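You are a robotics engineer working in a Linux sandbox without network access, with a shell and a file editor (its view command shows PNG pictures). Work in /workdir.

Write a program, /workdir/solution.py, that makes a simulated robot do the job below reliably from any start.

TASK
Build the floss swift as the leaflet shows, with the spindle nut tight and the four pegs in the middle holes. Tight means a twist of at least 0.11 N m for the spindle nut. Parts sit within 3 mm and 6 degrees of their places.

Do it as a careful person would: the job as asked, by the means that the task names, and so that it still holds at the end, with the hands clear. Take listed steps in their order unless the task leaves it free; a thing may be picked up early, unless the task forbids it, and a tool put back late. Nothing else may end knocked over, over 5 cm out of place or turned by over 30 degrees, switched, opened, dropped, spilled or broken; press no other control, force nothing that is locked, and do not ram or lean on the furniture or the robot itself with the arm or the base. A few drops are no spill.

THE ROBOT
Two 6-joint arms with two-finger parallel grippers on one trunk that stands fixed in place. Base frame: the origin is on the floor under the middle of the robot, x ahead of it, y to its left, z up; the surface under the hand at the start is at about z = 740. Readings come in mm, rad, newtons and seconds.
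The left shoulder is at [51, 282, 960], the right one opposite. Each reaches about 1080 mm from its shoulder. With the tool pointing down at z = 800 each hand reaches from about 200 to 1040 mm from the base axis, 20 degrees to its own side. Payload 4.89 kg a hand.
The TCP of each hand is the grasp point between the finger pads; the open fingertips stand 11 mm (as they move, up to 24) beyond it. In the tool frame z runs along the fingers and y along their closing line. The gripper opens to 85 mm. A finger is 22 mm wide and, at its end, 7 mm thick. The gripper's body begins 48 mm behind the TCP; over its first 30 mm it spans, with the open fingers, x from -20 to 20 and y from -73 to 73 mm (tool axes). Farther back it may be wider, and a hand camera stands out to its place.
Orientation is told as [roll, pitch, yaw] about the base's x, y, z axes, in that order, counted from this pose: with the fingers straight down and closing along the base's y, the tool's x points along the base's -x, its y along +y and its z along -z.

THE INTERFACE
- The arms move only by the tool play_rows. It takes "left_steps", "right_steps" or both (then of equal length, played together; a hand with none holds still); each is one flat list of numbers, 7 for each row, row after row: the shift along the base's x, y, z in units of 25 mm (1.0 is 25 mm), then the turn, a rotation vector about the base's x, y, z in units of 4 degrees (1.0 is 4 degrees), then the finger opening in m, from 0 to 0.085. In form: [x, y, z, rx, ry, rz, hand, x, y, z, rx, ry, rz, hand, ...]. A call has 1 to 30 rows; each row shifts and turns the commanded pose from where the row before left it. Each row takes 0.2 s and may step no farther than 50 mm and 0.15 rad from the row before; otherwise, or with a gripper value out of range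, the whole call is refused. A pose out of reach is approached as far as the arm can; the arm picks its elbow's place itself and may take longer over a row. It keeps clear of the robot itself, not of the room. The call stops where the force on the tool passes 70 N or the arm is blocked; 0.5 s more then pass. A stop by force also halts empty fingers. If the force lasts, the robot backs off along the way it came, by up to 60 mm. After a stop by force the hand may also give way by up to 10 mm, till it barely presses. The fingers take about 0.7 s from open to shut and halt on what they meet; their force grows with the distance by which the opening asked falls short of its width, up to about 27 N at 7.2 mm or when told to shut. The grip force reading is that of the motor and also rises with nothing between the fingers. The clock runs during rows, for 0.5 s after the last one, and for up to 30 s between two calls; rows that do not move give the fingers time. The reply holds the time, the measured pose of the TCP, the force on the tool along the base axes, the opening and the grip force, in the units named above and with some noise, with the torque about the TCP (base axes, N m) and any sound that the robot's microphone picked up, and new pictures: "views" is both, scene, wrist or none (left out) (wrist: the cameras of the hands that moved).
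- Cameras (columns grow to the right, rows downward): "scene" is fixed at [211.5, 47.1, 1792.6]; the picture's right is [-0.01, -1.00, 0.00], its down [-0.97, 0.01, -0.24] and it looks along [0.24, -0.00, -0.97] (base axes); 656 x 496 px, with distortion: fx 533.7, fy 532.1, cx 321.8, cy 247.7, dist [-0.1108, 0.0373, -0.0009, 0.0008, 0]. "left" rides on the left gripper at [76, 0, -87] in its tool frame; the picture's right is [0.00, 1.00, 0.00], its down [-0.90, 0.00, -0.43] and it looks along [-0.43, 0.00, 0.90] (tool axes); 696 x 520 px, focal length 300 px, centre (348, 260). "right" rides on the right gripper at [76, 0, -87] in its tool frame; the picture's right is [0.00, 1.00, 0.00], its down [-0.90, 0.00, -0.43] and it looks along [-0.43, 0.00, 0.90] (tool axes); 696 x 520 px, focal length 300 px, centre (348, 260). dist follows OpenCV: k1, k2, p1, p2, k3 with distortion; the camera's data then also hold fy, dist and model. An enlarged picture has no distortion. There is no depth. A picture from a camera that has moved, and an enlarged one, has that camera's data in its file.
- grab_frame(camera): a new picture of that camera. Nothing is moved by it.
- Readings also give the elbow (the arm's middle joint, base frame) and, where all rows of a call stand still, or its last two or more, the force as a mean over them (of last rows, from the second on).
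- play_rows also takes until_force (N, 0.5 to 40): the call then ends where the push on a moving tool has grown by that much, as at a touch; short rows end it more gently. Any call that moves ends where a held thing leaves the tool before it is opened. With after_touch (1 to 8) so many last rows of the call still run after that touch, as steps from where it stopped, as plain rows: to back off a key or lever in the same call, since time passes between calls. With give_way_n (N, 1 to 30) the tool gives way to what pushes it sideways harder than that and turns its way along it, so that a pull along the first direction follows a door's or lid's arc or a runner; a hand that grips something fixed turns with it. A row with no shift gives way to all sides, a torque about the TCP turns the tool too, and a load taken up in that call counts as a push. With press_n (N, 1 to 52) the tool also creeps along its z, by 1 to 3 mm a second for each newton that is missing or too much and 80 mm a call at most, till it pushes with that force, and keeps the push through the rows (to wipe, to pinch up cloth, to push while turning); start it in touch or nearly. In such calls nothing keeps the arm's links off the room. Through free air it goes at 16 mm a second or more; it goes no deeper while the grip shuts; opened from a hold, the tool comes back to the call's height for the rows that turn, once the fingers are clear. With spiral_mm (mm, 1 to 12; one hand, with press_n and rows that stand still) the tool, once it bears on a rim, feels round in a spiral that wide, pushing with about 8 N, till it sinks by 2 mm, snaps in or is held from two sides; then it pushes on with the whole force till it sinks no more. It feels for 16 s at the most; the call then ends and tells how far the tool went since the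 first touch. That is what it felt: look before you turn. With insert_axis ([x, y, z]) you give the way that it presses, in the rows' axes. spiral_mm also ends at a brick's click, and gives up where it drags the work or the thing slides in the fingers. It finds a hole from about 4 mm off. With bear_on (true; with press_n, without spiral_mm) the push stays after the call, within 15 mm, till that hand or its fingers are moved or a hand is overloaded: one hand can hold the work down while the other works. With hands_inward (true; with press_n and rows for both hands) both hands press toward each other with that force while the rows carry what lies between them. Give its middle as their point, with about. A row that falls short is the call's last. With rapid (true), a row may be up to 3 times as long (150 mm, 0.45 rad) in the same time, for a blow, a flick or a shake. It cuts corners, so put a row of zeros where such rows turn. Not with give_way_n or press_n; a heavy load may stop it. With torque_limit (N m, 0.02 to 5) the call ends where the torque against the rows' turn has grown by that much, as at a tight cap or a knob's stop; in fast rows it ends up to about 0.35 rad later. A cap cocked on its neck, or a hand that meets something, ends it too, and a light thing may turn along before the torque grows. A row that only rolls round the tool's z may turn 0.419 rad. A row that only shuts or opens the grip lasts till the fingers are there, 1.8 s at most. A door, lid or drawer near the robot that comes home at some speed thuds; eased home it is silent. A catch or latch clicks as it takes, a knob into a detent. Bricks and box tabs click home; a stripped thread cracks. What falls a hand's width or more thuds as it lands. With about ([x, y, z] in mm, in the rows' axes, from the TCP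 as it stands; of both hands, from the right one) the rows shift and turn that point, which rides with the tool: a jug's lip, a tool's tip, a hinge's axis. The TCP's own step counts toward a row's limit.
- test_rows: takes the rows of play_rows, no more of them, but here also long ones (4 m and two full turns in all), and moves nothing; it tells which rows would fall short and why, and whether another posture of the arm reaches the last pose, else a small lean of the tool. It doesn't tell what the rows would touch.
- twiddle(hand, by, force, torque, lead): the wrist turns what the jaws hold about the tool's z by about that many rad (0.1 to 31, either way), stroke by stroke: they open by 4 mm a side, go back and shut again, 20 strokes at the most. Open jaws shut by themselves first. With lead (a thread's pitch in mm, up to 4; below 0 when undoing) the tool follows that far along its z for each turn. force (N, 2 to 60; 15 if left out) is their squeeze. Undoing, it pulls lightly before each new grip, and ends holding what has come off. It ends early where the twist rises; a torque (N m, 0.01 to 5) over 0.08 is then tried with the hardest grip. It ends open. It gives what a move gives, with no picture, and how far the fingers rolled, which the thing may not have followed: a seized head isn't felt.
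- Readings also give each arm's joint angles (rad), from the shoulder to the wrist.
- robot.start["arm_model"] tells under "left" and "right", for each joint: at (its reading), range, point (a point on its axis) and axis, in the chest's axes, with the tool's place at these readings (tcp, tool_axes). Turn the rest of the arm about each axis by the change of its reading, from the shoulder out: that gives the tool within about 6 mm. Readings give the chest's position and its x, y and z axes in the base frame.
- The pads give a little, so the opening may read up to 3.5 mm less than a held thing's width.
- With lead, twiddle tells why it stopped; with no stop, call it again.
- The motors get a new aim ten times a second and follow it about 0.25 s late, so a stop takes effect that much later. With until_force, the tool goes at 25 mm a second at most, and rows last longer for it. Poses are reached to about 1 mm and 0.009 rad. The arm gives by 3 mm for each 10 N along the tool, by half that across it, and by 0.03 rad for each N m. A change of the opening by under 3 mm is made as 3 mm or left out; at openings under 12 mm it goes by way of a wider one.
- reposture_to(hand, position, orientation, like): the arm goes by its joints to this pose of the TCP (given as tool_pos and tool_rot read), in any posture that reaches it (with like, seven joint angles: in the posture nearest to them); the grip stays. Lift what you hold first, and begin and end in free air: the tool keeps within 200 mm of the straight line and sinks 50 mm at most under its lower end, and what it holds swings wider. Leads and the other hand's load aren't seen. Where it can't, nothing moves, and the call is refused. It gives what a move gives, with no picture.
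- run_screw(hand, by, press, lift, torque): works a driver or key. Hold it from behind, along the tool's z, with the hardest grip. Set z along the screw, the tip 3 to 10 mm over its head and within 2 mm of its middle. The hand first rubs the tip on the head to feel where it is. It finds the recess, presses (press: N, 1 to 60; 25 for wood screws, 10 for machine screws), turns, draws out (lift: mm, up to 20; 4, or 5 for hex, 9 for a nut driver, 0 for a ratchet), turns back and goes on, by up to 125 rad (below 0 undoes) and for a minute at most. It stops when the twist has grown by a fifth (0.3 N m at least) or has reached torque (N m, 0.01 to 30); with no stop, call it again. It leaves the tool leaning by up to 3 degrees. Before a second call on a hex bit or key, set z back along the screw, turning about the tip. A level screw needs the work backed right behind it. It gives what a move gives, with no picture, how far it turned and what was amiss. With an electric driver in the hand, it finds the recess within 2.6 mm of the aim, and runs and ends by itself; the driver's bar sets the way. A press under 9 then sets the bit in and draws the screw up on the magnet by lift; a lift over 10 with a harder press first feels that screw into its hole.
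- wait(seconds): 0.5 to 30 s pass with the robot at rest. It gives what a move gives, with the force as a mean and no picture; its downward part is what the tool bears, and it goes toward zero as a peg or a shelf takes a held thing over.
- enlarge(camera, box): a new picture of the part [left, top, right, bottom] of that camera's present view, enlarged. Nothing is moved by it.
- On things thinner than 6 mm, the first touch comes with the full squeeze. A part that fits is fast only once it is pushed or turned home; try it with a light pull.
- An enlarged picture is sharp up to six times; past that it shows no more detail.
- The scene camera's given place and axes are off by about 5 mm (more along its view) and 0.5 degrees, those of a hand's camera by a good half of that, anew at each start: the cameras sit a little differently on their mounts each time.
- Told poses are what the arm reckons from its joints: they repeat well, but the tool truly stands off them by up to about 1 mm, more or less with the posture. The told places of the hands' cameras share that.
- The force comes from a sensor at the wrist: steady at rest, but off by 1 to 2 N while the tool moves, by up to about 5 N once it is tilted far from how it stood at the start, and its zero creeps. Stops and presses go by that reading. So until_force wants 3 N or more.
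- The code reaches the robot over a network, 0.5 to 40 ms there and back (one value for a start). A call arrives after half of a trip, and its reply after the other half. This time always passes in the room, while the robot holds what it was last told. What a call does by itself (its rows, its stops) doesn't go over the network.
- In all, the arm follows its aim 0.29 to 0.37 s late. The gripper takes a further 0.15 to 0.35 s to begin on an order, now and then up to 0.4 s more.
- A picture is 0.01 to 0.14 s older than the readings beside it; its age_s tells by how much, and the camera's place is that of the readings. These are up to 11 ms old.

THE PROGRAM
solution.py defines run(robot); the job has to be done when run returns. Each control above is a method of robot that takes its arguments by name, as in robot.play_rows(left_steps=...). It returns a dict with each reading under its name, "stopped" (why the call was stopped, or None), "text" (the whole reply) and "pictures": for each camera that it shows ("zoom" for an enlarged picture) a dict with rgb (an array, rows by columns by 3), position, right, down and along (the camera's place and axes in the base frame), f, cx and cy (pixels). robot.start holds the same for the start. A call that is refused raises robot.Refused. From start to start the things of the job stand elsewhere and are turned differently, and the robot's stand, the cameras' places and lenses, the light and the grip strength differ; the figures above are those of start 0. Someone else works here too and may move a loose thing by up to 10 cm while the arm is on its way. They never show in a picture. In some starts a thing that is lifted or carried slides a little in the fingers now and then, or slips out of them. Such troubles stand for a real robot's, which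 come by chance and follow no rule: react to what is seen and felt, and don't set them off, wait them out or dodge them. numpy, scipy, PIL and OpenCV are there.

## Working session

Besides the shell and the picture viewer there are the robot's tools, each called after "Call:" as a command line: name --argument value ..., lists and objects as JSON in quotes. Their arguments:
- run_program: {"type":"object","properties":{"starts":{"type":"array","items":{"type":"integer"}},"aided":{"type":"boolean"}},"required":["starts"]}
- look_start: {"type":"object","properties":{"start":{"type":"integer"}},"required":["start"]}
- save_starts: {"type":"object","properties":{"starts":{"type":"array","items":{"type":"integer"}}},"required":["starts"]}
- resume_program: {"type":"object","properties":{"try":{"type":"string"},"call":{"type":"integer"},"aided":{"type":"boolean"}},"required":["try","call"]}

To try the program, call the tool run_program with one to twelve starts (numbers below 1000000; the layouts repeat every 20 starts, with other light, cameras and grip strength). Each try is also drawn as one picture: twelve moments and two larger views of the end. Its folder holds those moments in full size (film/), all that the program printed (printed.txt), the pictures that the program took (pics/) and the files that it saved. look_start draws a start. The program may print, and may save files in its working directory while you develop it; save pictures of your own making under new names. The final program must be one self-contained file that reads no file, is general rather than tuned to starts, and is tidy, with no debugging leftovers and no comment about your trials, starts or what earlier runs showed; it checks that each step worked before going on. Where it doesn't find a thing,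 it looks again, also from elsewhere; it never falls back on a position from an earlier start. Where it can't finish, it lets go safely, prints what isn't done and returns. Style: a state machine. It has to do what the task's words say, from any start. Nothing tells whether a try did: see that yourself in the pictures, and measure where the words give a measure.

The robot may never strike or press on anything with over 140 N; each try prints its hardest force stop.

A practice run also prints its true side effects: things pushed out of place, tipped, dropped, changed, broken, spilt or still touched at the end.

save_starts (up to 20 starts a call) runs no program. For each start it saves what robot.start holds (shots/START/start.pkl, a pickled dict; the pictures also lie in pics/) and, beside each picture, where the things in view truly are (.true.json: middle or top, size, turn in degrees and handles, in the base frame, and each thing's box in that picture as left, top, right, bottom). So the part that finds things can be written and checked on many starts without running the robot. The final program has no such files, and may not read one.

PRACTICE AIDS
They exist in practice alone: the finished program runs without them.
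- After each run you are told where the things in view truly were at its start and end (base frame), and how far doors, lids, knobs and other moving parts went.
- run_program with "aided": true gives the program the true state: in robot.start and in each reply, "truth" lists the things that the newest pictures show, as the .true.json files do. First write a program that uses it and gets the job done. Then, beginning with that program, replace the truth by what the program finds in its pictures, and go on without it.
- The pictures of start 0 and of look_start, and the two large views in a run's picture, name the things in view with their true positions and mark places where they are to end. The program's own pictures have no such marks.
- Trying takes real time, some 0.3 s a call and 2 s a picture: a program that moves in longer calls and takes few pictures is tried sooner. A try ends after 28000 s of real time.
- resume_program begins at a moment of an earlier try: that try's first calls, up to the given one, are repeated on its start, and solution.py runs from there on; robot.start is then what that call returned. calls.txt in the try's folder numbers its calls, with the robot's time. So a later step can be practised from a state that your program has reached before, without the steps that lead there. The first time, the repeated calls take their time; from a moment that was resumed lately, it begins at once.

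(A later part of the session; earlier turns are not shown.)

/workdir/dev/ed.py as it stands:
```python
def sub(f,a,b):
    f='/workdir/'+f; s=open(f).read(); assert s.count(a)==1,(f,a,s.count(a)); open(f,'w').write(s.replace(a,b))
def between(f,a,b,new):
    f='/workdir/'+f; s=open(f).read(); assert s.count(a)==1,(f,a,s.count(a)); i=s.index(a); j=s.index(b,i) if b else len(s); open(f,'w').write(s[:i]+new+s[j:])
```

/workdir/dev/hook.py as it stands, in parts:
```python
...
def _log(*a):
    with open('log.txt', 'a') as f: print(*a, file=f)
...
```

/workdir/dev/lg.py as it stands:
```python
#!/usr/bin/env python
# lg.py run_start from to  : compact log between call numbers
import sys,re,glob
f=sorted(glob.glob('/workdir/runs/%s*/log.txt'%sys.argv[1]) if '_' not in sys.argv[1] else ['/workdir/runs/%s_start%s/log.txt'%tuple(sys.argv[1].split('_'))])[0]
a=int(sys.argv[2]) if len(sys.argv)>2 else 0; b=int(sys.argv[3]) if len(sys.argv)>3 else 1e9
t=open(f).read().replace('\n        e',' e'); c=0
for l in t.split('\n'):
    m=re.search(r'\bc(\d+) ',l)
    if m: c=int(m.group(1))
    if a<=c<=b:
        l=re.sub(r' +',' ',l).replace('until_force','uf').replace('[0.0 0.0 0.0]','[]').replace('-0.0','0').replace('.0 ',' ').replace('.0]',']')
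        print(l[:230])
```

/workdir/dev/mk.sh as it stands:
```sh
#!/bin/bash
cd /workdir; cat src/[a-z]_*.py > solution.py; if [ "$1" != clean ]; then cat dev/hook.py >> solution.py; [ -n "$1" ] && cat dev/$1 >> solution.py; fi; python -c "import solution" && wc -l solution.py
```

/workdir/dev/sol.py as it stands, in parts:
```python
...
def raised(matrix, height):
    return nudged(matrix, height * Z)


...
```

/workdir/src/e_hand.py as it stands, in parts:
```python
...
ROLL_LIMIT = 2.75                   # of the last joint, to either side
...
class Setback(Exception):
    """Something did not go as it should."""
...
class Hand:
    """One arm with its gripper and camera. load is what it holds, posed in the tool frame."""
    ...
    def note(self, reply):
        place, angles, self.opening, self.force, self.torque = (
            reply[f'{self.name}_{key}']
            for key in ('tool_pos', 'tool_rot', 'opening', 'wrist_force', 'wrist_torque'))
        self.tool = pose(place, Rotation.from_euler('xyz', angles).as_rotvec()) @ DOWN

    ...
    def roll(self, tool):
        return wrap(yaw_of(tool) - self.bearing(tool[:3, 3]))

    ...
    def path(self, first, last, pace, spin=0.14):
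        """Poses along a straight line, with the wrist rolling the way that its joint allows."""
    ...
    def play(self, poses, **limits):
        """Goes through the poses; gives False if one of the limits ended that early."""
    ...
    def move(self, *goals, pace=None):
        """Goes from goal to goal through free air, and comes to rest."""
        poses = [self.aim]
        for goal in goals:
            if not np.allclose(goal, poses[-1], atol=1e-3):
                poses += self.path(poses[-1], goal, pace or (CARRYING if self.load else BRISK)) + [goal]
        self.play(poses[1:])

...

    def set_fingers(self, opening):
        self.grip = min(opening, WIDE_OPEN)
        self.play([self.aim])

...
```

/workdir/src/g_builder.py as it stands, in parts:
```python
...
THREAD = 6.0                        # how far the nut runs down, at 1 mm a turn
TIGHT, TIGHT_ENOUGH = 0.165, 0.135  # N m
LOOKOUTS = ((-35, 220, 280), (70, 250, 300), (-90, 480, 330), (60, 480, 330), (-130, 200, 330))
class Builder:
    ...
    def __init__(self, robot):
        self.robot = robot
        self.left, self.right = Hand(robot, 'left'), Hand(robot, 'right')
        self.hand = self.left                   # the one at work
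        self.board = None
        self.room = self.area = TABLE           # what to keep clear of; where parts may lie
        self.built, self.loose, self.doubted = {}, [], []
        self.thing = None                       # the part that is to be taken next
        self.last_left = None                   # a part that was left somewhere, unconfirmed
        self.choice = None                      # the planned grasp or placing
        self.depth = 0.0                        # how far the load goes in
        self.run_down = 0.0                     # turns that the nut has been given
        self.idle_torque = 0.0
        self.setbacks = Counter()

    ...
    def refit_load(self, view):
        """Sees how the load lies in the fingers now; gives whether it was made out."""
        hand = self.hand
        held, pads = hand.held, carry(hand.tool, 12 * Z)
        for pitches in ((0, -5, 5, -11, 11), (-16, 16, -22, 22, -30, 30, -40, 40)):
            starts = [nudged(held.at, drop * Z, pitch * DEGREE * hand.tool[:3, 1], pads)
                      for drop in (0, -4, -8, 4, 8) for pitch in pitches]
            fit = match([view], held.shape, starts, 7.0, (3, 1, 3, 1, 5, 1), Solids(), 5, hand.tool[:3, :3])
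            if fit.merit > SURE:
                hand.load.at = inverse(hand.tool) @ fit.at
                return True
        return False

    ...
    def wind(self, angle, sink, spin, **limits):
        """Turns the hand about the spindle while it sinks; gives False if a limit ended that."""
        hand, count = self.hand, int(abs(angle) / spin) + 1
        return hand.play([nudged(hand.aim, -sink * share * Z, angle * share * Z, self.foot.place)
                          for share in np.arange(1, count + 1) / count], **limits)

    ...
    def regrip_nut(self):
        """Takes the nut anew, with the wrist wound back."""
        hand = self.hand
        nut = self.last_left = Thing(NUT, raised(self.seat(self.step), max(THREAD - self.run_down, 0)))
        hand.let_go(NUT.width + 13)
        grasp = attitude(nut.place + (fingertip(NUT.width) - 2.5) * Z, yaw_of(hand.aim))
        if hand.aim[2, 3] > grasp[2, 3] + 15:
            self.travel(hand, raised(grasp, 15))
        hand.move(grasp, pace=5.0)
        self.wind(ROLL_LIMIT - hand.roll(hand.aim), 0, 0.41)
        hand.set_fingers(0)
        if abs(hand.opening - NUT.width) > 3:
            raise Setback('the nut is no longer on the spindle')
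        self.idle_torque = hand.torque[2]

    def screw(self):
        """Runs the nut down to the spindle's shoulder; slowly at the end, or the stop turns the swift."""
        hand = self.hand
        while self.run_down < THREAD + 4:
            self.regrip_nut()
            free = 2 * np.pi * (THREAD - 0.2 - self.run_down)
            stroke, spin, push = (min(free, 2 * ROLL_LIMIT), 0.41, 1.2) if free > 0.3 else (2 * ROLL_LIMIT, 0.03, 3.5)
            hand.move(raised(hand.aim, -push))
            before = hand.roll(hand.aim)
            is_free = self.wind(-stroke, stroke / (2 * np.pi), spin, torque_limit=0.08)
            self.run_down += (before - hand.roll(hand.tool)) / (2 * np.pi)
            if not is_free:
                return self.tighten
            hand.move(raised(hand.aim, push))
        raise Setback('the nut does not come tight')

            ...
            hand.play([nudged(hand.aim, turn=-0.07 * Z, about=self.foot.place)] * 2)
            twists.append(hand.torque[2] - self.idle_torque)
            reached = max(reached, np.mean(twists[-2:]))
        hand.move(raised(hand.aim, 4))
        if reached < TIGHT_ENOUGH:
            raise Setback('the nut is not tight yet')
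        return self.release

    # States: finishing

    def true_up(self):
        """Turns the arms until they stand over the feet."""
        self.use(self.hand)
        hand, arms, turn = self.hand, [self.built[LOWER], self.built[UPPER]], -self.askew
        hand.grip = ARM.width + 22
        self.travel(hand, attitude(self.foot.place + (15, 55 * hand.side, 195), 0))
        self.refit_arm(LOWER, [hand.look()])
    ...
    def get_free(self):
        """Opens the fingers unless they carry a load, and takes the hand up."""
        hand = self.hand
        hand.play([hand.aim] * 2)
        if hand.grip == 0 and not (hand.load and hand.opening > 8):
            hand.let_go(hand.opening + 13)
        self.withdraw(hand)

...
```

```bash
cd /workdir; python - <<'EOF'
import sys; sys.path.insert(0,'dev')
from ed import *
between('src/g_builder.py', "    def screw(self):", "    # States: finishing", '''    def turn_nut(self, angle, spin, **limits):
        """Turns the gripped nut further down; gives False if a limit ended that."""
        hand = self.hand
        before = hand.roll(hand.tool)
        is_free = self.wind(-angle, angle / (2 * np.pi), spin, **limits)
        self.run_down += (before - hand.roll(hand.tool)) / (2 * np.pi)
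        return is_free

    def screw(self):
        """Runs the nut down, stroke by stroke, until it is close to the spindle's shoulder."""
        hand = self.hand
        while self.run_down < THREAD - 0.25:
            self.regrip_nut()
            hand.move(raised(hand.aim, -1.2))
            if not self.turn_nut(min(2 * np.pi * (THREAD - 0.15 - self.run_down), 2 * ROLL_LIMIT), 0.41,
                                 torque_limit=0.08):
                break
            hand.move(raised(hand.aim, 1.2))
        return self.tighten

    def tighten(self):
        """Turns the nut on in small steps, bearing on it to keep the swift still, until it is tight."""
        hand = self.hand
        self.regrip_nut()
        idle = np.mean([hand.twist() for _ in range(3)])
        hand.move(raised(hand.aim, -5))
        twists, reached = [0], 0
        while reached < TIGHT and sum(twist > 0.08 for twist in twists) < 6 and hand.roll(hand.aim) > -ROLL_LIMIT:
            self.turn_nut(0.07, 0.07)
            twists.append(hand.twist() - idle)
            reached = max(reached, np.mean(twists[-2:]))
        hand.move(raised(hand.aim, 4))
        if reached > TIGHT_ENOUGH:
            return self.release
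        if max(twists) < 0.08 and self.run_down < THREAD + 3:
            return self.tighten
        raise Setback('the nut is not tight yet')

''')
sub('src/g_builder.py', "        self.idle_torque = hand.torque[2]\n", "")
sub('src/g_builder.py', "        self.idle_torque = 0.0\n", "")
sub('src/g_builder.py', "TIGHT, TIGHT_ENOUGH = 0.165, 0.135", "TIGHT, TIGHT_ENOUGH = 0.17, 0.145")
sub('src/g_builder.py', '''        hand = self.hand
        hand.load = None
        angle = min(hand.roll(hand.aim) + ROLL_LIMIT, 2.0)
        self.wind(-angle, 0, 0.13)
        self.run_down = angle / (2 * np.pi)
''', '''        hand = self.hand
        hand.load, self.run_down = None, 0.0
        self.turn_nut(min(hand.roll(hand.aim) + ROLL_LIMIT, 2.0), 0.13)
''')
sub('src/e_hand.py', '''    def set_fingers(self''', '''    def twist(self):
        """The torque about the vertical, with the hand at rest."""
        self.note(self.robot.wait(seconds=0.5))
        return self.torque[2]

    def set_fingers(self''')
EOF
cat > dev/x_turn.py <<'EOF'
_tw = Hand.twist
def _tw2(self):
    r = _tw(self); _log('        twist', r, self.force); return r
Hand.twist = _tw2
def _go(b):
    _log([b.hand.twist() for _ in range(10)])
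    st = b.start_nut
    while st != b.survey: st = st()
EOF
dev/res.py 031_13 186 x_turn.py start_nut
```

```text
1743 solution.py
/workdir/runs/031_start13/s186_start_nut.pkl
```

Call:
resume_program --try "runs/031_start13" --call 186 --aided true

```text
start 13: the program ran to its end; ended at 400 s after 104 calls; force stops 0; side effects: none; picture: runs/033_start13/film.png
truly, at the start (base frame, mm): cross foot middle [395.0, 245.0, 758.0], turned 0.0 degrees; wooden hub middle [497.0, -338.0, 760.0], turned 136.0 degrees; nylon washer middle [390.0, -225.0, 760.0], turned -90.0 degrees; nylon washer middle [470.0, -225.0, 760.0], turned -90.0 degrees; swift arm middle [403.0, 315.0, 757.0], turned 0.0 degrees; swift arm middle [403.0, 380.0, 757.0], turned 0.0 degrees; swift peg middle [305.0, -145.0, 790.0], turned -90.0 degrees; swift peg middle [365.0, -145.0, 790.0], turned -90.0 degrees; swift peg middle [425.0, -145.0, 790.0], turned -90.0 degrees; swift peg middle [485.0, -145.0, 790.0], turned -90.0 degrees; spindle nut middle [339.0, -254.0, 756.0], turned -142.0 degrees; swift leaflet middle [698.0, 155.0, 873.0], turned -97.0 degrees; spindle foot middle [400.0, 50.0, 791.0], turned -90.0 degrees; floss swift board middle [395.0, 50.0, 752.0], turned -90.0 degrees
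truly, at the end (base frame, mm): cross foot middle [401.0, 49.0, 758.0], turned -3.0 degrees; wooden hub middle [401.0, 49.0, 782.0], turned -140.0 degrees; nylon washer middle [401.0, 49.0, 820.0], turned -98.0 degrees; swift arm middle [401.0, 49.0, 810.0], turned 88.0 degrees; swift arm middle [401.0, 49.0, 810.0], turned -2.0 degrees; swift peg middle [305.0, -145.0, 790.0], turned -90.0 degrees; swift peg middle [365.0, -145.0, 790.0], turned -90.0 degrees; swift peg middle [425.0, -145.0, 790.0], turned -90.0 degrees; swift peg middle [485.0, -145.0, 790.0], turned -90.0 degrees; spindle nut middle [401.0, 49.0, 831.0], turned -139.0 degrees; spindle foot middle [401.0, 49.0, 791.0], turned -93.0 degrees; floss swift board middle [395.0, 50.0, 752.0], turned -90.0 degrees; swift leaflet middle [698.0, 155.0, 873.0], turned -97.0 degrees
```

```bash
cd /workdir; dev/lg.py 033_13 | sed -E 's/ e \[.*//' | head -16 | cut -c1-200;  dev/lg.py 033_13 | sed -E 's/ e \[.*//' | awk '/^TIGHTEN/{f=1} f' | cut -c1-150; sed -n '/^ *START_NUT/,$p' runs/033_start13/log.txt | grep -m3 " c1\| c2"
```

```text
 twist 0 [-0.4, 0.1, 0.2]
 twist 0.01 [-0.5, -0.4, -0.1]
 twist 0.01 [-0.6, -0.1, -0.1]
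 twist 0.01 [-0.6, -0.1, -0.3]
 twist 0.01 [-0.4, -0.1, -0.1]
 twist 0.01 [-0.3, -0.5, -0.2]
 twist 0.01 [-0.5, -0.1, 0]
 twist 0.02 [-0.4, -0.1, 0]
 twist 0.01 [-0.3, -0.1, 0]
 twist 0.02 [-0.4, 0.1, -0.2]
[0.0, 0.01, 0.01, 0.01, 0.01, 0.01, 0.01, 0.02, 0.01, 0.02]
START_NUT (spindle nut) c198 t258 wall 31
 c199 t261.8 r n16 [401.5 48.7 857.1] [-0.3 1 -114.6] F [-1.3 0.7 0.2] Tz 0.03 o 25.1 g 23.6
SCREW (spindle nut) c199 t262 wall 47
 c200 t263.1 r n1 [401.6 47.8 857.3] [-0.3 1 -114.6] F [-0.5 0.6 0.3] Tz 0.01 o 38.3 g 0.1
 c201 t264.2 r n2 [401.4 49.9 858.2] [0.2 0.2 -114.5] F [-0.6 0.3 -0.1] Tz 0.00 o 38.3 g 0
TIGHTEN (spindle nut) c248 t354 wall 281
 c249 t355.4 r n1 [401.2 49.8 851.8] [0 -0.1 98] F [-0.3 0.1 0.3] Tz 0.00 o 38.3 g 0.1
 c250 t356.5 r n2 [401.7 49 851.7] [0 -0.1 98] F [-0.3 0.4 0.3] Tz 0.01 o 38.3 g 0.1
 c251 t358.2 r n5 [401.8 49 851.7] [0.1 -0.1 -161.3] F [-0.4 0.6 0.2] Tz 0.00 o 38.3 g 0.1
 c252 t359.4 r n1 [401.6 49.1 852.8] [0 -0.1 -161.3] F [-0.9 1 -0.1] Tz 0.01 o 25.7 g 22.9
 twist 0.01 [-0.9, 1.0, 0]
 twist 0.01 [-0.9, 0.9, 0]
 twist 0.01 [-0.9, 0.9, 0]
 c256 t363.5 r n2 [401.4 49.1 852.7] [0.1 -0.1 -161.3] F [-3.5 -1.5 11.5] Tz 0.00 o 25.7 g 22.6
 c257 t364.6 r n2 [401.4 49.2 852.7] [0.1 0 -165.4] F [-2.6 -1.2 12] Tz 0.02 o 25.7 g 23.1
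 twist 0.01 [-2.5, -1.3, 11.9]
 c259 t366.7 r n2 [401.5 49.2 852.7] [0.1 0.1 -169.4] F [-2.6 -1.8 11.9] Tz 0.03 o 25.7 g 23
 twist 0.03 [-2.4, -1.8, 11.8]
 c261 t368.8 r n2 [401.5 49.3 852.7] [0.1 0.2 -173.2] F [-3.3 -1.5 12.2] Tz 0.03 o 25.7 g 22.6
 twist 0.03 [-3.0, -1.2, 12]
 c263 t370.9 r n2 [401.5 49.3 852.7] [0.1 0.3 -177.5] F [-2.5 -1.8 12] Tz 0.02 o 25.7 g 23
 twist 0.03 [-2.3, -1.8, 11.9]
 c265 t372.9 r n2 [401.5 49.4 852.6] [0.1 0.3 178.7] F [-2.6 -1.6 12] Tz 0.03 o 25.7 g 22.8
 twist 0.02 [-2.3, -1.5, 11.9]
 c267 t375 r n2 [401.6 49.4 852.6] [0.1 0.1 174.5] F [-2.5 -1.5 11.9] Tz 0.03 o 25.7 g 22.8
 twist 0.03 [-2.4, -1.7, 12]
 c269 t377.1 r n2 [401.6 49.5 852.6] [0.1 0.3 170.5] F [-2.4 -1.5 11.6] Tz 0.03 o 25.7 g 22.9
 twist 0.03 [-2.1, -1.6, 11.4]
 c271 t379.2 r n2 [401.6 49.5 852.5] [0 0.2 166.4] F [-0.1 -1.2 12] Tz 0.07 o 25.7 g 22.6
 twist 0.06 [0.0, -0.9, 11.8]
 c273 t381.3 r n2 [401.8 49.6 852.3] [0.1 0 162.5] F [-2.1 -1.5 11.8] Tz 0.05 o 25.1 g 23.1
 twist 0.04 [-2.2, -1.3, 11.8]
 c275 t383.3 r n2 [401.3 49.7 851.8] [0 0.3 158.8] F [0.2 -0.5 10.8] Tz 0.12 o 25.1 g 22.9
 twist 0.11 [0.3, -0.4, 10.9]
 c277 t385.4 r n2 [401.5 49.6 851.9] [0.1 0.1 154.8] F [-1.4 -1 9.3] Tz 0.13 o 25.1 g 22.2
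 twist 0.12 [-1.3, -0.9, 9.3]
 c279 t387.5 r n2 [401.3 49.6 851.8] [-0.2 0.3 150.8] F [0.6 -0.4 8.8] Tz 0.15 o 25.1 g 22.2
 twist 0.14 [1.0, -0.5, 8.9]
 c281 t389.6 r n2 [401.3 49.6 851.6] [-0.1 0.2 146.8] F [0.3 -0.5 9.4] Tz 0.18 o 25.1 g 23
 twist 0.16 [0.2, -0.9, 9.3]
 c283 t391.7 r n2 [401.5 49.6 851.4] [0 -0.1 142.5] F [-1.6 1.5 8.4] Tz 0.19 o 25.1 g 22.9
 twist 0.16 [-1.6, 1.4, 8.8]
 c285 t393.8 r n2 [401.5 49.4 850.6] [-0.4 0.1 138.7] F [0.4 -0.3 7.4] Tz 0.19 o 25.1 g 23.3
 twist 0.16 [0.2, -0.3, 7.3]
 c287 t396.7 r n2 [401.3 48.7 851.1] [-0.2 0 138.4] F [-0.5 0.4 -0.2] Tz 0.00 o 25.1 g 22.7
RELEASE (spindle nut) c287 t397 wall 423
 c288 t398.9 r n1 [401.3 48.7 851.1] [-0.2 0 138.4] F [-0.5 0.8 -0.2] Tz 0.01 o 38.3 g 0
 c289 t400.2 r n3 [401.1 48.6 876.2] [-0.2 0 138.4] F [-0.1 0.3 -0.4] Tz 01 o 38.3 g 0.1
 m1 spindle nut v [290] merit 0.68 seen 57 [401.7 48.7 831.7] tilt [-0.2 -0.7] up yaw 89.9 d [0.5 -0.7 0.9] err [0.7 -0.3 0.7] 0.04s
END t400 wall 427

START_NUT (spindle nut) c198 t258 wall 31
   c199 t261.8 r n16 [401.5 48.7 857.1] [-0.3 1.0 -114.6] F [-1.3 0.7 0.2] Tz 0.03 o 25.1 g 23.6 
SCREW (spindle nut) c199 t262 wall 47
```

View /workdir/start0/pics/000_scene.png

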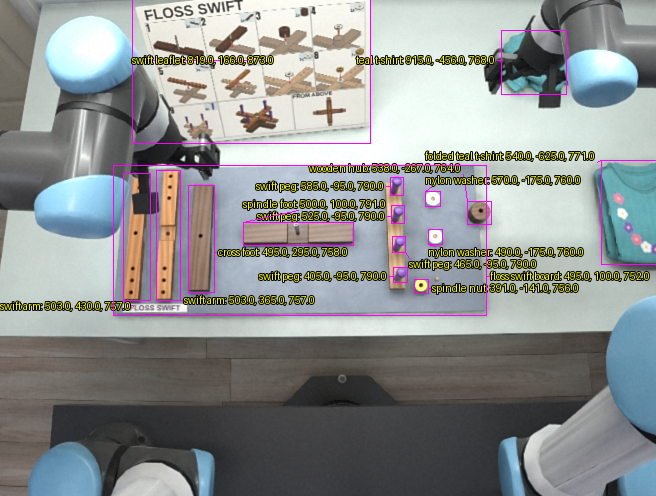

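View /workdir/runs/031_start13/film.png

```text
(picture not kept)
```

```bash
cd /workdir; python - <<'EOF'
import sys; sys.path.insert(0,'dev')
from ed import *
sub('src/g_builder.py', "        idle = np.mean([hand.twist() for _ in range(3)])\n", "        hand.rest()\n        idle = hand.torque[2]\n")
sub('src/g_builder.py', "twists.append(hand.twist() - idle)", "twists.append(hand.torque[2] - idle)")
between('src/e_hand.py', "    def twist(self):", "    def set_fingers(self", '''    def rest(self):
        """Stands still for a moment, which makes force and torque read as means."""
        self.note(self.robot.wait(seconds=0.5))

''')
sub('src/g_builder.py', "        hand.play([hand.aim] * 2)\n        if hand.grip == 0", "        hand.rest()\n        if hand.grip == 0")
sub('src/g_builder.py', "            self.turn_nut(0.07, 0.07)\n", "            self.turn_nut(0.07, 0.07)\n")
EOF
dev/mk.sh
```

```text
1701 solution.py
```

Call:
run_program --starts '[9,12,14,15,16,17,18,19]'

```text
start 9: the program ran to its end; ended at 524 s after 411 calls; force stops 0; side effects: none; picture: runs/034_start9/film.png
truly, at the start (base frame, mm): cross foot middle [445.0, 245.0, 758.0], turned 0.0 degrees; wooden hub middle [594.0, -231.0, 764.0], turned -92.0 degrees; nylon washer middle [440.0, -225.0, 760.0], turned -90.0 degrees; nylon washer middle [520.0, -225.0, 760.0], turned -90.0 degrees; swift arm middle [453.0, 315.0, 757.0], turned 0.0 degrees; swift arm middle [453.0, 380.0, 757.0], turned 0.0 degrees; swift peg middle [355.0, -145.0, 790.0], turned -90.0 degrees; swift peg middle [415.0, -145.0, 790.0], turned -90.0 degrees; swift peg middle [475.0, -145.0, 790.0], turned -90.0 degrees; swift peg middle [535.0, -145.0, 790.0], turned -90.0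 degrees; spindle nut middle [373.0, -296.0, 756.0], turned 141.0 degrees; teal t-shirt middle [865.0, -506.0, 768.0], its own corners (two of the hem, then the upper outer ends) [[802.0, -487.0, 742.0], [831.0, -575.0, 742.0], [861.0, -602.0, 741.0], [821.0, -423.0, 741.0]], the middle of its top edge [965.0, -527.0, 742.0], 20% lying open; spindle foot middle [450.0, 50.0, 791.0], turned -90.0 degrees; swift leaflet middle [765.0, 90.0, 873.0], turned -98.0 degrees; floss swift board middle [445.0, 50.0, 752.0], turned -90.0 degrees; folded teal t-shirt middle [490.0, -674.0, 771.0], turned -89.0 degrees
truly, at the end (base frame, mm): cross foot middle [451.0, 50.0, 758.0], turned -3.0 degrees; wooden hub middle [451.0, 50.0, 782.0], turned -95.0 degrees; nylon washer middle [451.0, 50.0, 820.0], turned -90.0 degrees; swift arm middle [451.0, 50.0, 810.0], turned 88.0 degrees; swift arm middle [451.0, 50.0, 810.0], turned -3.0 degrees; swift peg middle [353.0, 55.0, 843.0], turned -2.0 degrees; swift peg middle [455.0, 148.0, 843.0], turned -92.0 degrees; swift peg middle [447.0, -48.0, 843.0], turned -92.0 degrees; swift peg middle [548.0, 46.0, 843.0], turned -2.0 degrees; spindle nut middle [451.0, 50.0, 831.0], turned 142.0 degrees; folded teal t-shirt middle [490.0, -674.0, 771.0], turned -89.0 degrees; folded teal t-shirt middle [500.0, -670.0, 750.0], turned -91.0 degrees
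The floss swift is built.

start 12: the program ran to its end; ended at 538 s after 450 calls; force stops 0; side effects: none; picture: runs/034_start12/film.png
truly, at the start (base frame, mm): cross foot middle [445.0, 345.0, 758.0], turned 0.0 degrees; wooden hub middle [624.0, -117.0, 755.0], turned 128.0 degrees; nylon washer middle [440.0, -125.0, 760.0], turned -90.0 degrees; nylon washer middle [520.0, -125.0, 760.0], turned -90.0 degrees; swift arm middle [453.0, 415.0, 757.0], turned 0.0 degrees; swift arm middle [453.0, 480.0, 757.0], turned 0.0 degrees; swift peg middle [355.0, -45.0, 790.0], turned -90.0 degrees; swift peg middle [415.0, -45.0, 790.0], turned -90.0 degrees; swift peg middle [475.0, -45.0, 790.0], turned -90.0 degrees; swift peg middle [535.0, -45.0, 790.0], turned -90.0 degrees; spindle nut middle [347.0, -161.0, 756.0], turned 90.0 degrees; swift leaflet middle [783.0, 123.0, 873.0], turned -85.0 degrees; spindle foot middle [450.0, 150.0, 791.0], turned -90.0 degrees; floss swift board middle [445.0, 150.0, 752.0], turned -90.0 degrees
truly, at the end (base frame, mm): cross foot middle [450.0, 151.0, 758.0], turned -18.0 degrees; wooden hub middle [450.0, 151.0, 782.0], turned 111.0 degrees; nylon washer middle [450.0, 151.0, 820.0], turned -104.0 degrees; swift arm middle [450.0, 151.0, 810.0], turned -108.0 degrees; swift arm middle [450.0, 151.0, 810.0], turned -18.0 degrees; swift peg middle [356.0, 180.0, 843.0], turned -18.0 degrees; swift peg middle [420.0, 57.0, 843.0], turned -108.0 degrees; swift peg middle [480.0, 244.0, 843.0], turned -108.0 degrees; swift peg middle [544.0, 121.0, 843.0], turned -18.0 degrees; spindle nut middle [450.0, 151.0, 831.0], turned -7.0 degrees; folded teal t-shirt middle [490.0, -575.0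, 771.0], turned -89.0 degrees; folded teal t-shirt middle [500.0, -571.0, 750.0], turned -91.0 degrees
The floss swift is built.

start 14: the program ran to its end; ended at 534 s after 459 calls; force stops 0; side effects: none; picture: runs/034_start14/film.png
truly, at the start (base frame, mm): cross foot middle [595.0, 295.0, 758.0], turned 0.0 degrees; wooden hub middle [456.0, -244.0, 764.0], turned -4.0 degrees; nylon washer middle [590.0, -175.0, 760.0], turned -90.0 degrees; nylon washer middle [670.0, -175.0, 760.0], turned -90.0 degrees; swift arm middle [603.0, 515.0, 748.0], turned 5.0 degrees; swift arm middle [603.0, 430.0, 757.0], turned 0.0 degrees; swift peg middle [505.0, -95.0, 790.0], turned -90.0 degrees; swift peg middle [565.0, -95.0, 790.0], turned -90.0 degrees; swift peg middle [625.0, -95.0, 790.0], turned -90.0 degrees; swift peg middle [685.0, -95.0, 790.0], turned -90.0 degrees; spindle nut middle [524.0, -167.0, 756.0], turned 18.0 degrees; spindle foot middle [600.0, 100.0, 791.0], turned -90.0 degrees; floss swift board middle [595.0, 100.0, 752.0], turned -90.0 degrees
truly, at the end (base frame, mm): cross foot middle [601.0, 100.0, 758.0], turned -17.0 degrees; wooden hub middle [601.0, 100.0, 782.0], turned -20.0 degrees; nylon washer middle [601.0, 100.0, 820.0], turned -106.0 degrees; swift arm middle [601.0, 100.0, 810.0], turned 74.0 degrees; swift arm middle [601.0, 100.0, 810.0], turned -16.0 degrees; swift peg middle [506.0, 127.0, 843.0], turned -16.0 degrees; swift peg middle [574.0, 6.0, 843.0], turned -106.0 degrees; swift peg middle [628.0, 194.0, 843.0], turned -106.0 degrees; swift peg middle [695.0, 73.0, 843.0], turned -16.0 degrees; spindle nut middle [601.0, 100.0, 831.0], turned 18.0 degrees; folded teal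 t-shirt middle [640.0, -625.0, 771.0], turned -89.0 degrees; folded teal t-shirt middle [650.0, -621.0, 750.0], turned -91.0 degrees
The floss swift is built.

start 15: the program ran to its end; ended at 553 s after 450 calls; force stops 0; side effects: none; picture: runs/034_start15/film.png
truly, at the start (base frame, mm): cross foot middle [395.0, 345.0, 758.0], turned 0.0 degrees; wooden hub middle [511.0, -187.0, 764.0], turned 67.0 degrees; nylon washer middle [390.0, -125.0, 760.0], turned -90.0 degrees; nylon washer middle [470.0, -125.0, 760.0], turned -90.0 degrees; swift arm middle [403.0, 415.0, 757.0], turned 0.0 degrees; swift arm middle [403.0, 480.0, 757.0], turned 0.0 degrees; swift peg middle [305.0, -45.0, 790.0], turned -90.0 degrees; swift peg middle [365.0, -45.0, 790.0], turned -90.0 degrees; swift peg middle [425.0, -45.0, 790.0], turned -90.0 degrees; swift peg middle [485.0, -45.0, 790.0], turned -90.0 degrees; spindle nut middle [310.0, -215.0, 756.0], turned -159.0 degrees; swift leaflet middle [708.0, 234.0, 873.0], turned -100.0 degrees; teal t-shirt middle [815.0, -406.0, 768.0], its own corners (two of the hem, then the upper outer ends) [[752.0, -388.0, 742.0], [781.0, -475.0, 742.0], [811.0, -502.0, 741.0], [771.0, -324.0, 741.0]], the middle of its top edge [915.0, -427.0, 742.0], 20% lying open
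truly, at the end (base frame, mm): cross foot middle [401.0, 150.0, 758.0], turned -2.0 degrees; wooden hub middle [401.0, 150.0, 782.0], turned 66.0 degrees; nylon washer middle [401.0, 150.0, 820.0], turned -93.0 degrees; swift arm middle [401.0, 150.0, 810.0], turned -93.0 degrees; swift arm middle [401.0, 150.0, 810.0], turned -3.0 degrees; swift peg middle [303.0, 155.0, 843.0], turned -3.0 degrees; swift peg middle [406.0, 247.0, 843.0], turned -93.0 degrees; swift peg middle [396.0, 52.0, 843.0], turned -93.0 degrees; swift peg middle [499.0, 145.0, 843.0], turned -179.0 degrees; spindle nut middle [401.0, 150.0, 831.0], turned -157.0 degrees; folded teal t-shirt middle [440.0, -575.0, 771.0], turned -89.0 degrees; folded teal t-shirt middle [450.0, -571.0, 750.0], turned -91.0 degrees
The floss swift is built.

start 16: the program ran to its end; ended at 659 s after 583 calls; force stops 0; side effects: none; picture: runs/034_start16/film.png
truly, at the start (base frame, mm): cross foot middle [595.0, 245.0, 758.0], turned 0.0 degrees; wooden hub middle [455.0, -279.0, 764.0], turned -157.0 degrees; nylon washer middle [590.0, -225.0, 760.0], turned -90.0 degrees; nylon washer middle [670.0, -225.0, 760.0], turned -90.0 degrees; swift arm middle [603.0, 315.0, 757.0], turned 0.0 degrees; swift arm middle [603.0, 380.0, 757.0], turned 0.0 degrees; swift peg middle [505.0, -145.0, 790.0], turned -90.0 degrees; swift peg middle [565.0, -145.0, 790.0], turned -90.0 degrees; swift peg middle [625.0, -145.0, 790.0], turned -90.0 degrees; swift peg middle [685.0, -145.0, 790.0], turned -90.0 degrees; spindle nut middle [523.0, -349.0, 747.0], turned -90.0 degrees; spindle foot middle [600.0, 50.0, 791.0], turned -90.0 degrees; floss swift board middle [595.0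, 50.0, 752.0], turned -90.0 degrees
truly, at the end (base frame, mm): cross foot middle [601.0, 49.0, 758.0], turned -3.0 degrees; wooden hub middle [601.0, 49.0, 782.0], turned -161.0 degrees; nylon washer middle [601.0, 49.0, 820.0], turned -95.0 degrees; swift arm middle [601.0, 49.0, 810.0], turned -92.0 degrees; swift arm middle [601.0, 49.0, 810.0], turned -2.0 degrees; swift peg middle [503.0, 53.0, 843.0], turned -2.0 degrees; swift peg middle [597.0, -49.0, 843.0], turned -93.0 degrees; swift peg middle [606.0, 147.0, 843.0], turned -93.0 degrees; swift peg middle [700.0, 46.0, 843.0], turned -17.0 degrees; spindle nut middle [601.0, 49.0, 831.0], turned -47.0 degrees; folded teal t-shirt middle [640.0, -675.0, 771.0], turned -89.0 degrees; folded teal t-shirt middle [650.0, -671.0, 750.0], turned -91.0 degrees
The floss swift is built.

start 17: the program ran to its end; ended at 546 s after 435 calls; force stops 0; side effects: none; picture: runs/034_start17/film.png
truly, at the start (base frame, mm): cross foot middle [695.0, 245.0, 758.0], turned 0.0 degrees; wooden hub middle [845.0, -256.0, 764.0], turned 88.0 degrees; nylon washer middle [690.0, -225.0, 760.0], turned -90.0 degrees; nylon washer middle [770.0, -225.0, 760.0], turned -90.0 degrees; swift arm middle [703.0, 315.0, 757.0], turned 0.0 degrees; swift arm middle [703.0, 380.0, 757.0], turned 0.0 degrees; swift peg middle [605.0, -145.0, 790.0], turned -90.0 degrees; swift peg middle [665.0, -145.0, 790.0], turned -90.0 degrees; swift peg middle [725.0, -145.0, 790.0], turned -90.0 degrees; swift peg middle [785.0, -145.0, 790.0], turned -90.0 degrees; spindle nut middle [576.0, -344.0, 747.0], turned -20.0 degrees; spindle foot middle [700.0, 50.0, 791.0], turned -90.0 degrees; floss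 swift board middle [695.0, 50.0, 752.0], turned -90.0 degrees; swift leaflet middle [981.0, 135.0, 873.0], turned -92.0 degrees
truly, at the end (base frame, mm): cross foot middle [702.0, 50.0, 758.0], turned -1.0 degrees; wooden hub middle [702.0, 50.0, 782.0], turned 86.0 degrees; nylon washer middle [702.0, 49.0, 820.0], turned -92.0 degrees; swift arm middle [702.0, 49.0, 810.0], turned -91.0 degrees; swift arm middle [702.0, 49.0, 810.0], turned -1.0 degrees; swift peg middle [604.0, 51.0, 843.0], turned -1.0 degrees; swift peg middle [704.0, 148.0, 843.0], turned -91.0 degrees; swift peg middle [700.0, -49.0, 843.0], turned -91.0 degrees; swift peg middle [800.0, 48.0, 843.0], turned -1.0 degrees; spindle nut middle [702.0, 49.0, 831.0], turned 49.0 degrees; folded teal t-shirt middle [740.0, -675.0, 771.0], turned -89.0 degrees; folded teal t-shirt middle [750.0, -671.0, 750.0], turned -91.0 degrees
lower arm: stopped in row 4 (left hand): the held thing left the tool; the commanded pose is now the measured one
The floss swift is built.

start 18: the program ran to its end; ended at 666 s after 534 calls; force stops 0; side effects: none; picture: runs/034_start18/film.png
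truly, at the start (base frame, mm): cross foot middle [445.0, 345.0, 758.0], turned 0.0 degrees; wooden hub middle [390.0, -96.0, 764.0], turned 95.0 degrees; nylon washer middle [440.0, -125.0, 760.0], turned -90.0 degrees; nylon washer middle [520.0, -125.0, 760.0], turned -90.0 degrees; swift arm middle [453.0, 415.0, 757.0], turned 0.0 degrees; swift arm middle [453.0, 480.0, 757.0], turned 0.0 degrees; swift peg middle [355.0, -45.0, 790.0], turned -90.0 degrees; swift peg middle [415.0, -45.0, 790.0], turned -90.0 degrees; swift peg middle [475.0, -45.0, 790.0], turned -90.0 degrees; swift peg middle [535.0, -45.0, 790.0], turned -90.0 degrees; spindle nut middle [344.0, -215.0, 756.0], turned 0.0 degrees; spindle foot middle [450.0, 150.0, 791.0], turned -90.0 degrees; floss swift board middle [445.0, 150.0, 752.0], turned -90.0 degrees; swift leaflet middle [778.0, 74.0, 873.0], turned -104.0 degrees
truly, at the end (base frame, mm): cross foot middle [451.0, 150.0, 758.0], turned -50.0 degrees; wooden hub middle [451.0, 150.0, 782.0], turned 45.0 degrees; nylon washer middle [451.0, 150.0, 820.0], turned -50.0 degrees; swift arm middle [451.0, 150.0, 810.0], turned -139.0 degrees; swift arm middle [451.0, 150.0, 810.0], turned -49.0 degrees; swift peg middle [377.0, 86.0, 843.0], turned -159.0 degrees; swift peg middle [515.0, 76.0, 843.0], turned -170.0 degrees; swift peg middle [387.0, 224.0, 843.0], turned -48.0 degrees; swift peg middle [525.0, 214.0, 843.0], turned -136.0 degrees; spindle nut middle [451.0, 150.0, 831.0], turned -46.0 degrees; folded teal t-shirt middle [490.0, -575.0, 771.0], turned -89.0 degrees; folded teal t-shirt middle [500.0, -571.0, 750.0], turned -91.0 degrees
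hub: the fingers met something on the way down
lower arm: stopped in row 9 (left hand): the held thing left the tool; the commanded pose is now the measured one
upper washer: stopped in row 8 (right hand): the held thing left the tool; the commanded pose is now the measured one
fourth peg: the peg sat badly in the fingers and was put down
The floss swift is built.

start 19: the program ran to its end; ended at 376 s after 1659 calls; force stops 0; side effects: none; picture: runs/034_start19/film.png
truly, at the start (base frame, mm): cross foot middle [395.0, 245.0, 758.0], turned 0.0 degrees; wooden hub middle [528.0, -234.0, 764.0], turned 87.0 degrees; nylon washer middle [390.0, -225.0, 760.0], turned -90.0 degrees; nylon washer middle [470.0, -225.0, 760.0], turned -90.0 degrees; swift arm middle [403.0, 315.0, 757.0], turned 0.0 degrees; swift arm middle [403.0, 380.0, 757.0], turned 0.0 degrees; swift peg middle [305.0, -145.0, 790.0], turned -90.0 degrees; swift peg middle [365.0, -145.0, 790.0], turned -90.0 degrees; swift peg middle [425.0, -145.0, 790.0], turned -90.0 degrees; swift peg middle [485.0, -145.0, 790.0], turned -90.0 degrees; spindle nut middle [244.0, -234.0, 756.0], turned 17.0 degrees; spindle foot middle [400.0, 50.0, 791.0], turned -90.0 degrees; swift leaflet middle [734.0, 3.0, 873.0], turned -108.0 degrees; floss swift board middle [395.0, 50.0, 752.0], turned -90.0 degrees; teal t-shirt middle [815.0, -506.0, 768.0], its own corners (two of the hem, then the upper outer ends) [[752.0, -488.0, 742.0], [781.0, -575.0, 742.0], [811.0, -602.0, 741.0], [771.0, -423.0, 741.0]], the middle of its top edge [915.0, -527.0, 742.0], 20% lying open
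truly, at the end (base frame, mm): cross foot middle [401.0, 50.0, 758.0], turned 0.0 degrees; wooden hub middle [401.0, 50.0, 782.0], turned 88.0 degrees; nylon washer middle [401.0, 50.0, 820.0], turned -92.0 degrees; swift arm middle [401.0, 50.0, 810.0], turned -90.0 degrees; swift arm middle [401.0, 50.0, 810.0], turned 0.0 degrees; swift peg middle [305.0, -145.0, 790.0], turned -90.0 degrees; swift peg middle [365.0, -145.0, 790.0], turned -90.0 degrees; swift peg middle [425.0, -145.0, 790.0], turned -90.0 degrees; swift peg middle [485.0, -145.0, 790.0], turned -90.0 degrees; spindle nut middle [244.0, -234.0, 756.0], turned 17.0 degrees; spindle foot middle [401.0, 50.0, 791.0], turned -90.0 degrees; floss swift board middle [395.0, 50.0, 752.0], turned -90.0 degrees; folded teal t-shirt middle [440.0, -675.0, 771.0], turned -89.0 degrees; folded teal t-shirt middle [450.0, -670.0, 750.0], turned -91.0 degrees
spindle nut: there is no room for the fingers at the spindle nut
spindle nut: the part is nowhere to be seen
spindle nut: there is no room for the fingers at the spindle nut
spindle nut: the part is nowhere to be seen
spindle nut: there is no room for the fingers at the spindle nut
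spindle nut: the part is nowhere to be seen
spindle nut: there is no room for the fingers at the spindle nut
spindle nut: the part is nowhere to be seen
spindle nut: there is no room for the fingers at the spindle nut
spindle nut: the part is nowhere to be seen
Not done: spindle nut, first peg, second peg, third peg, fourth peg
```

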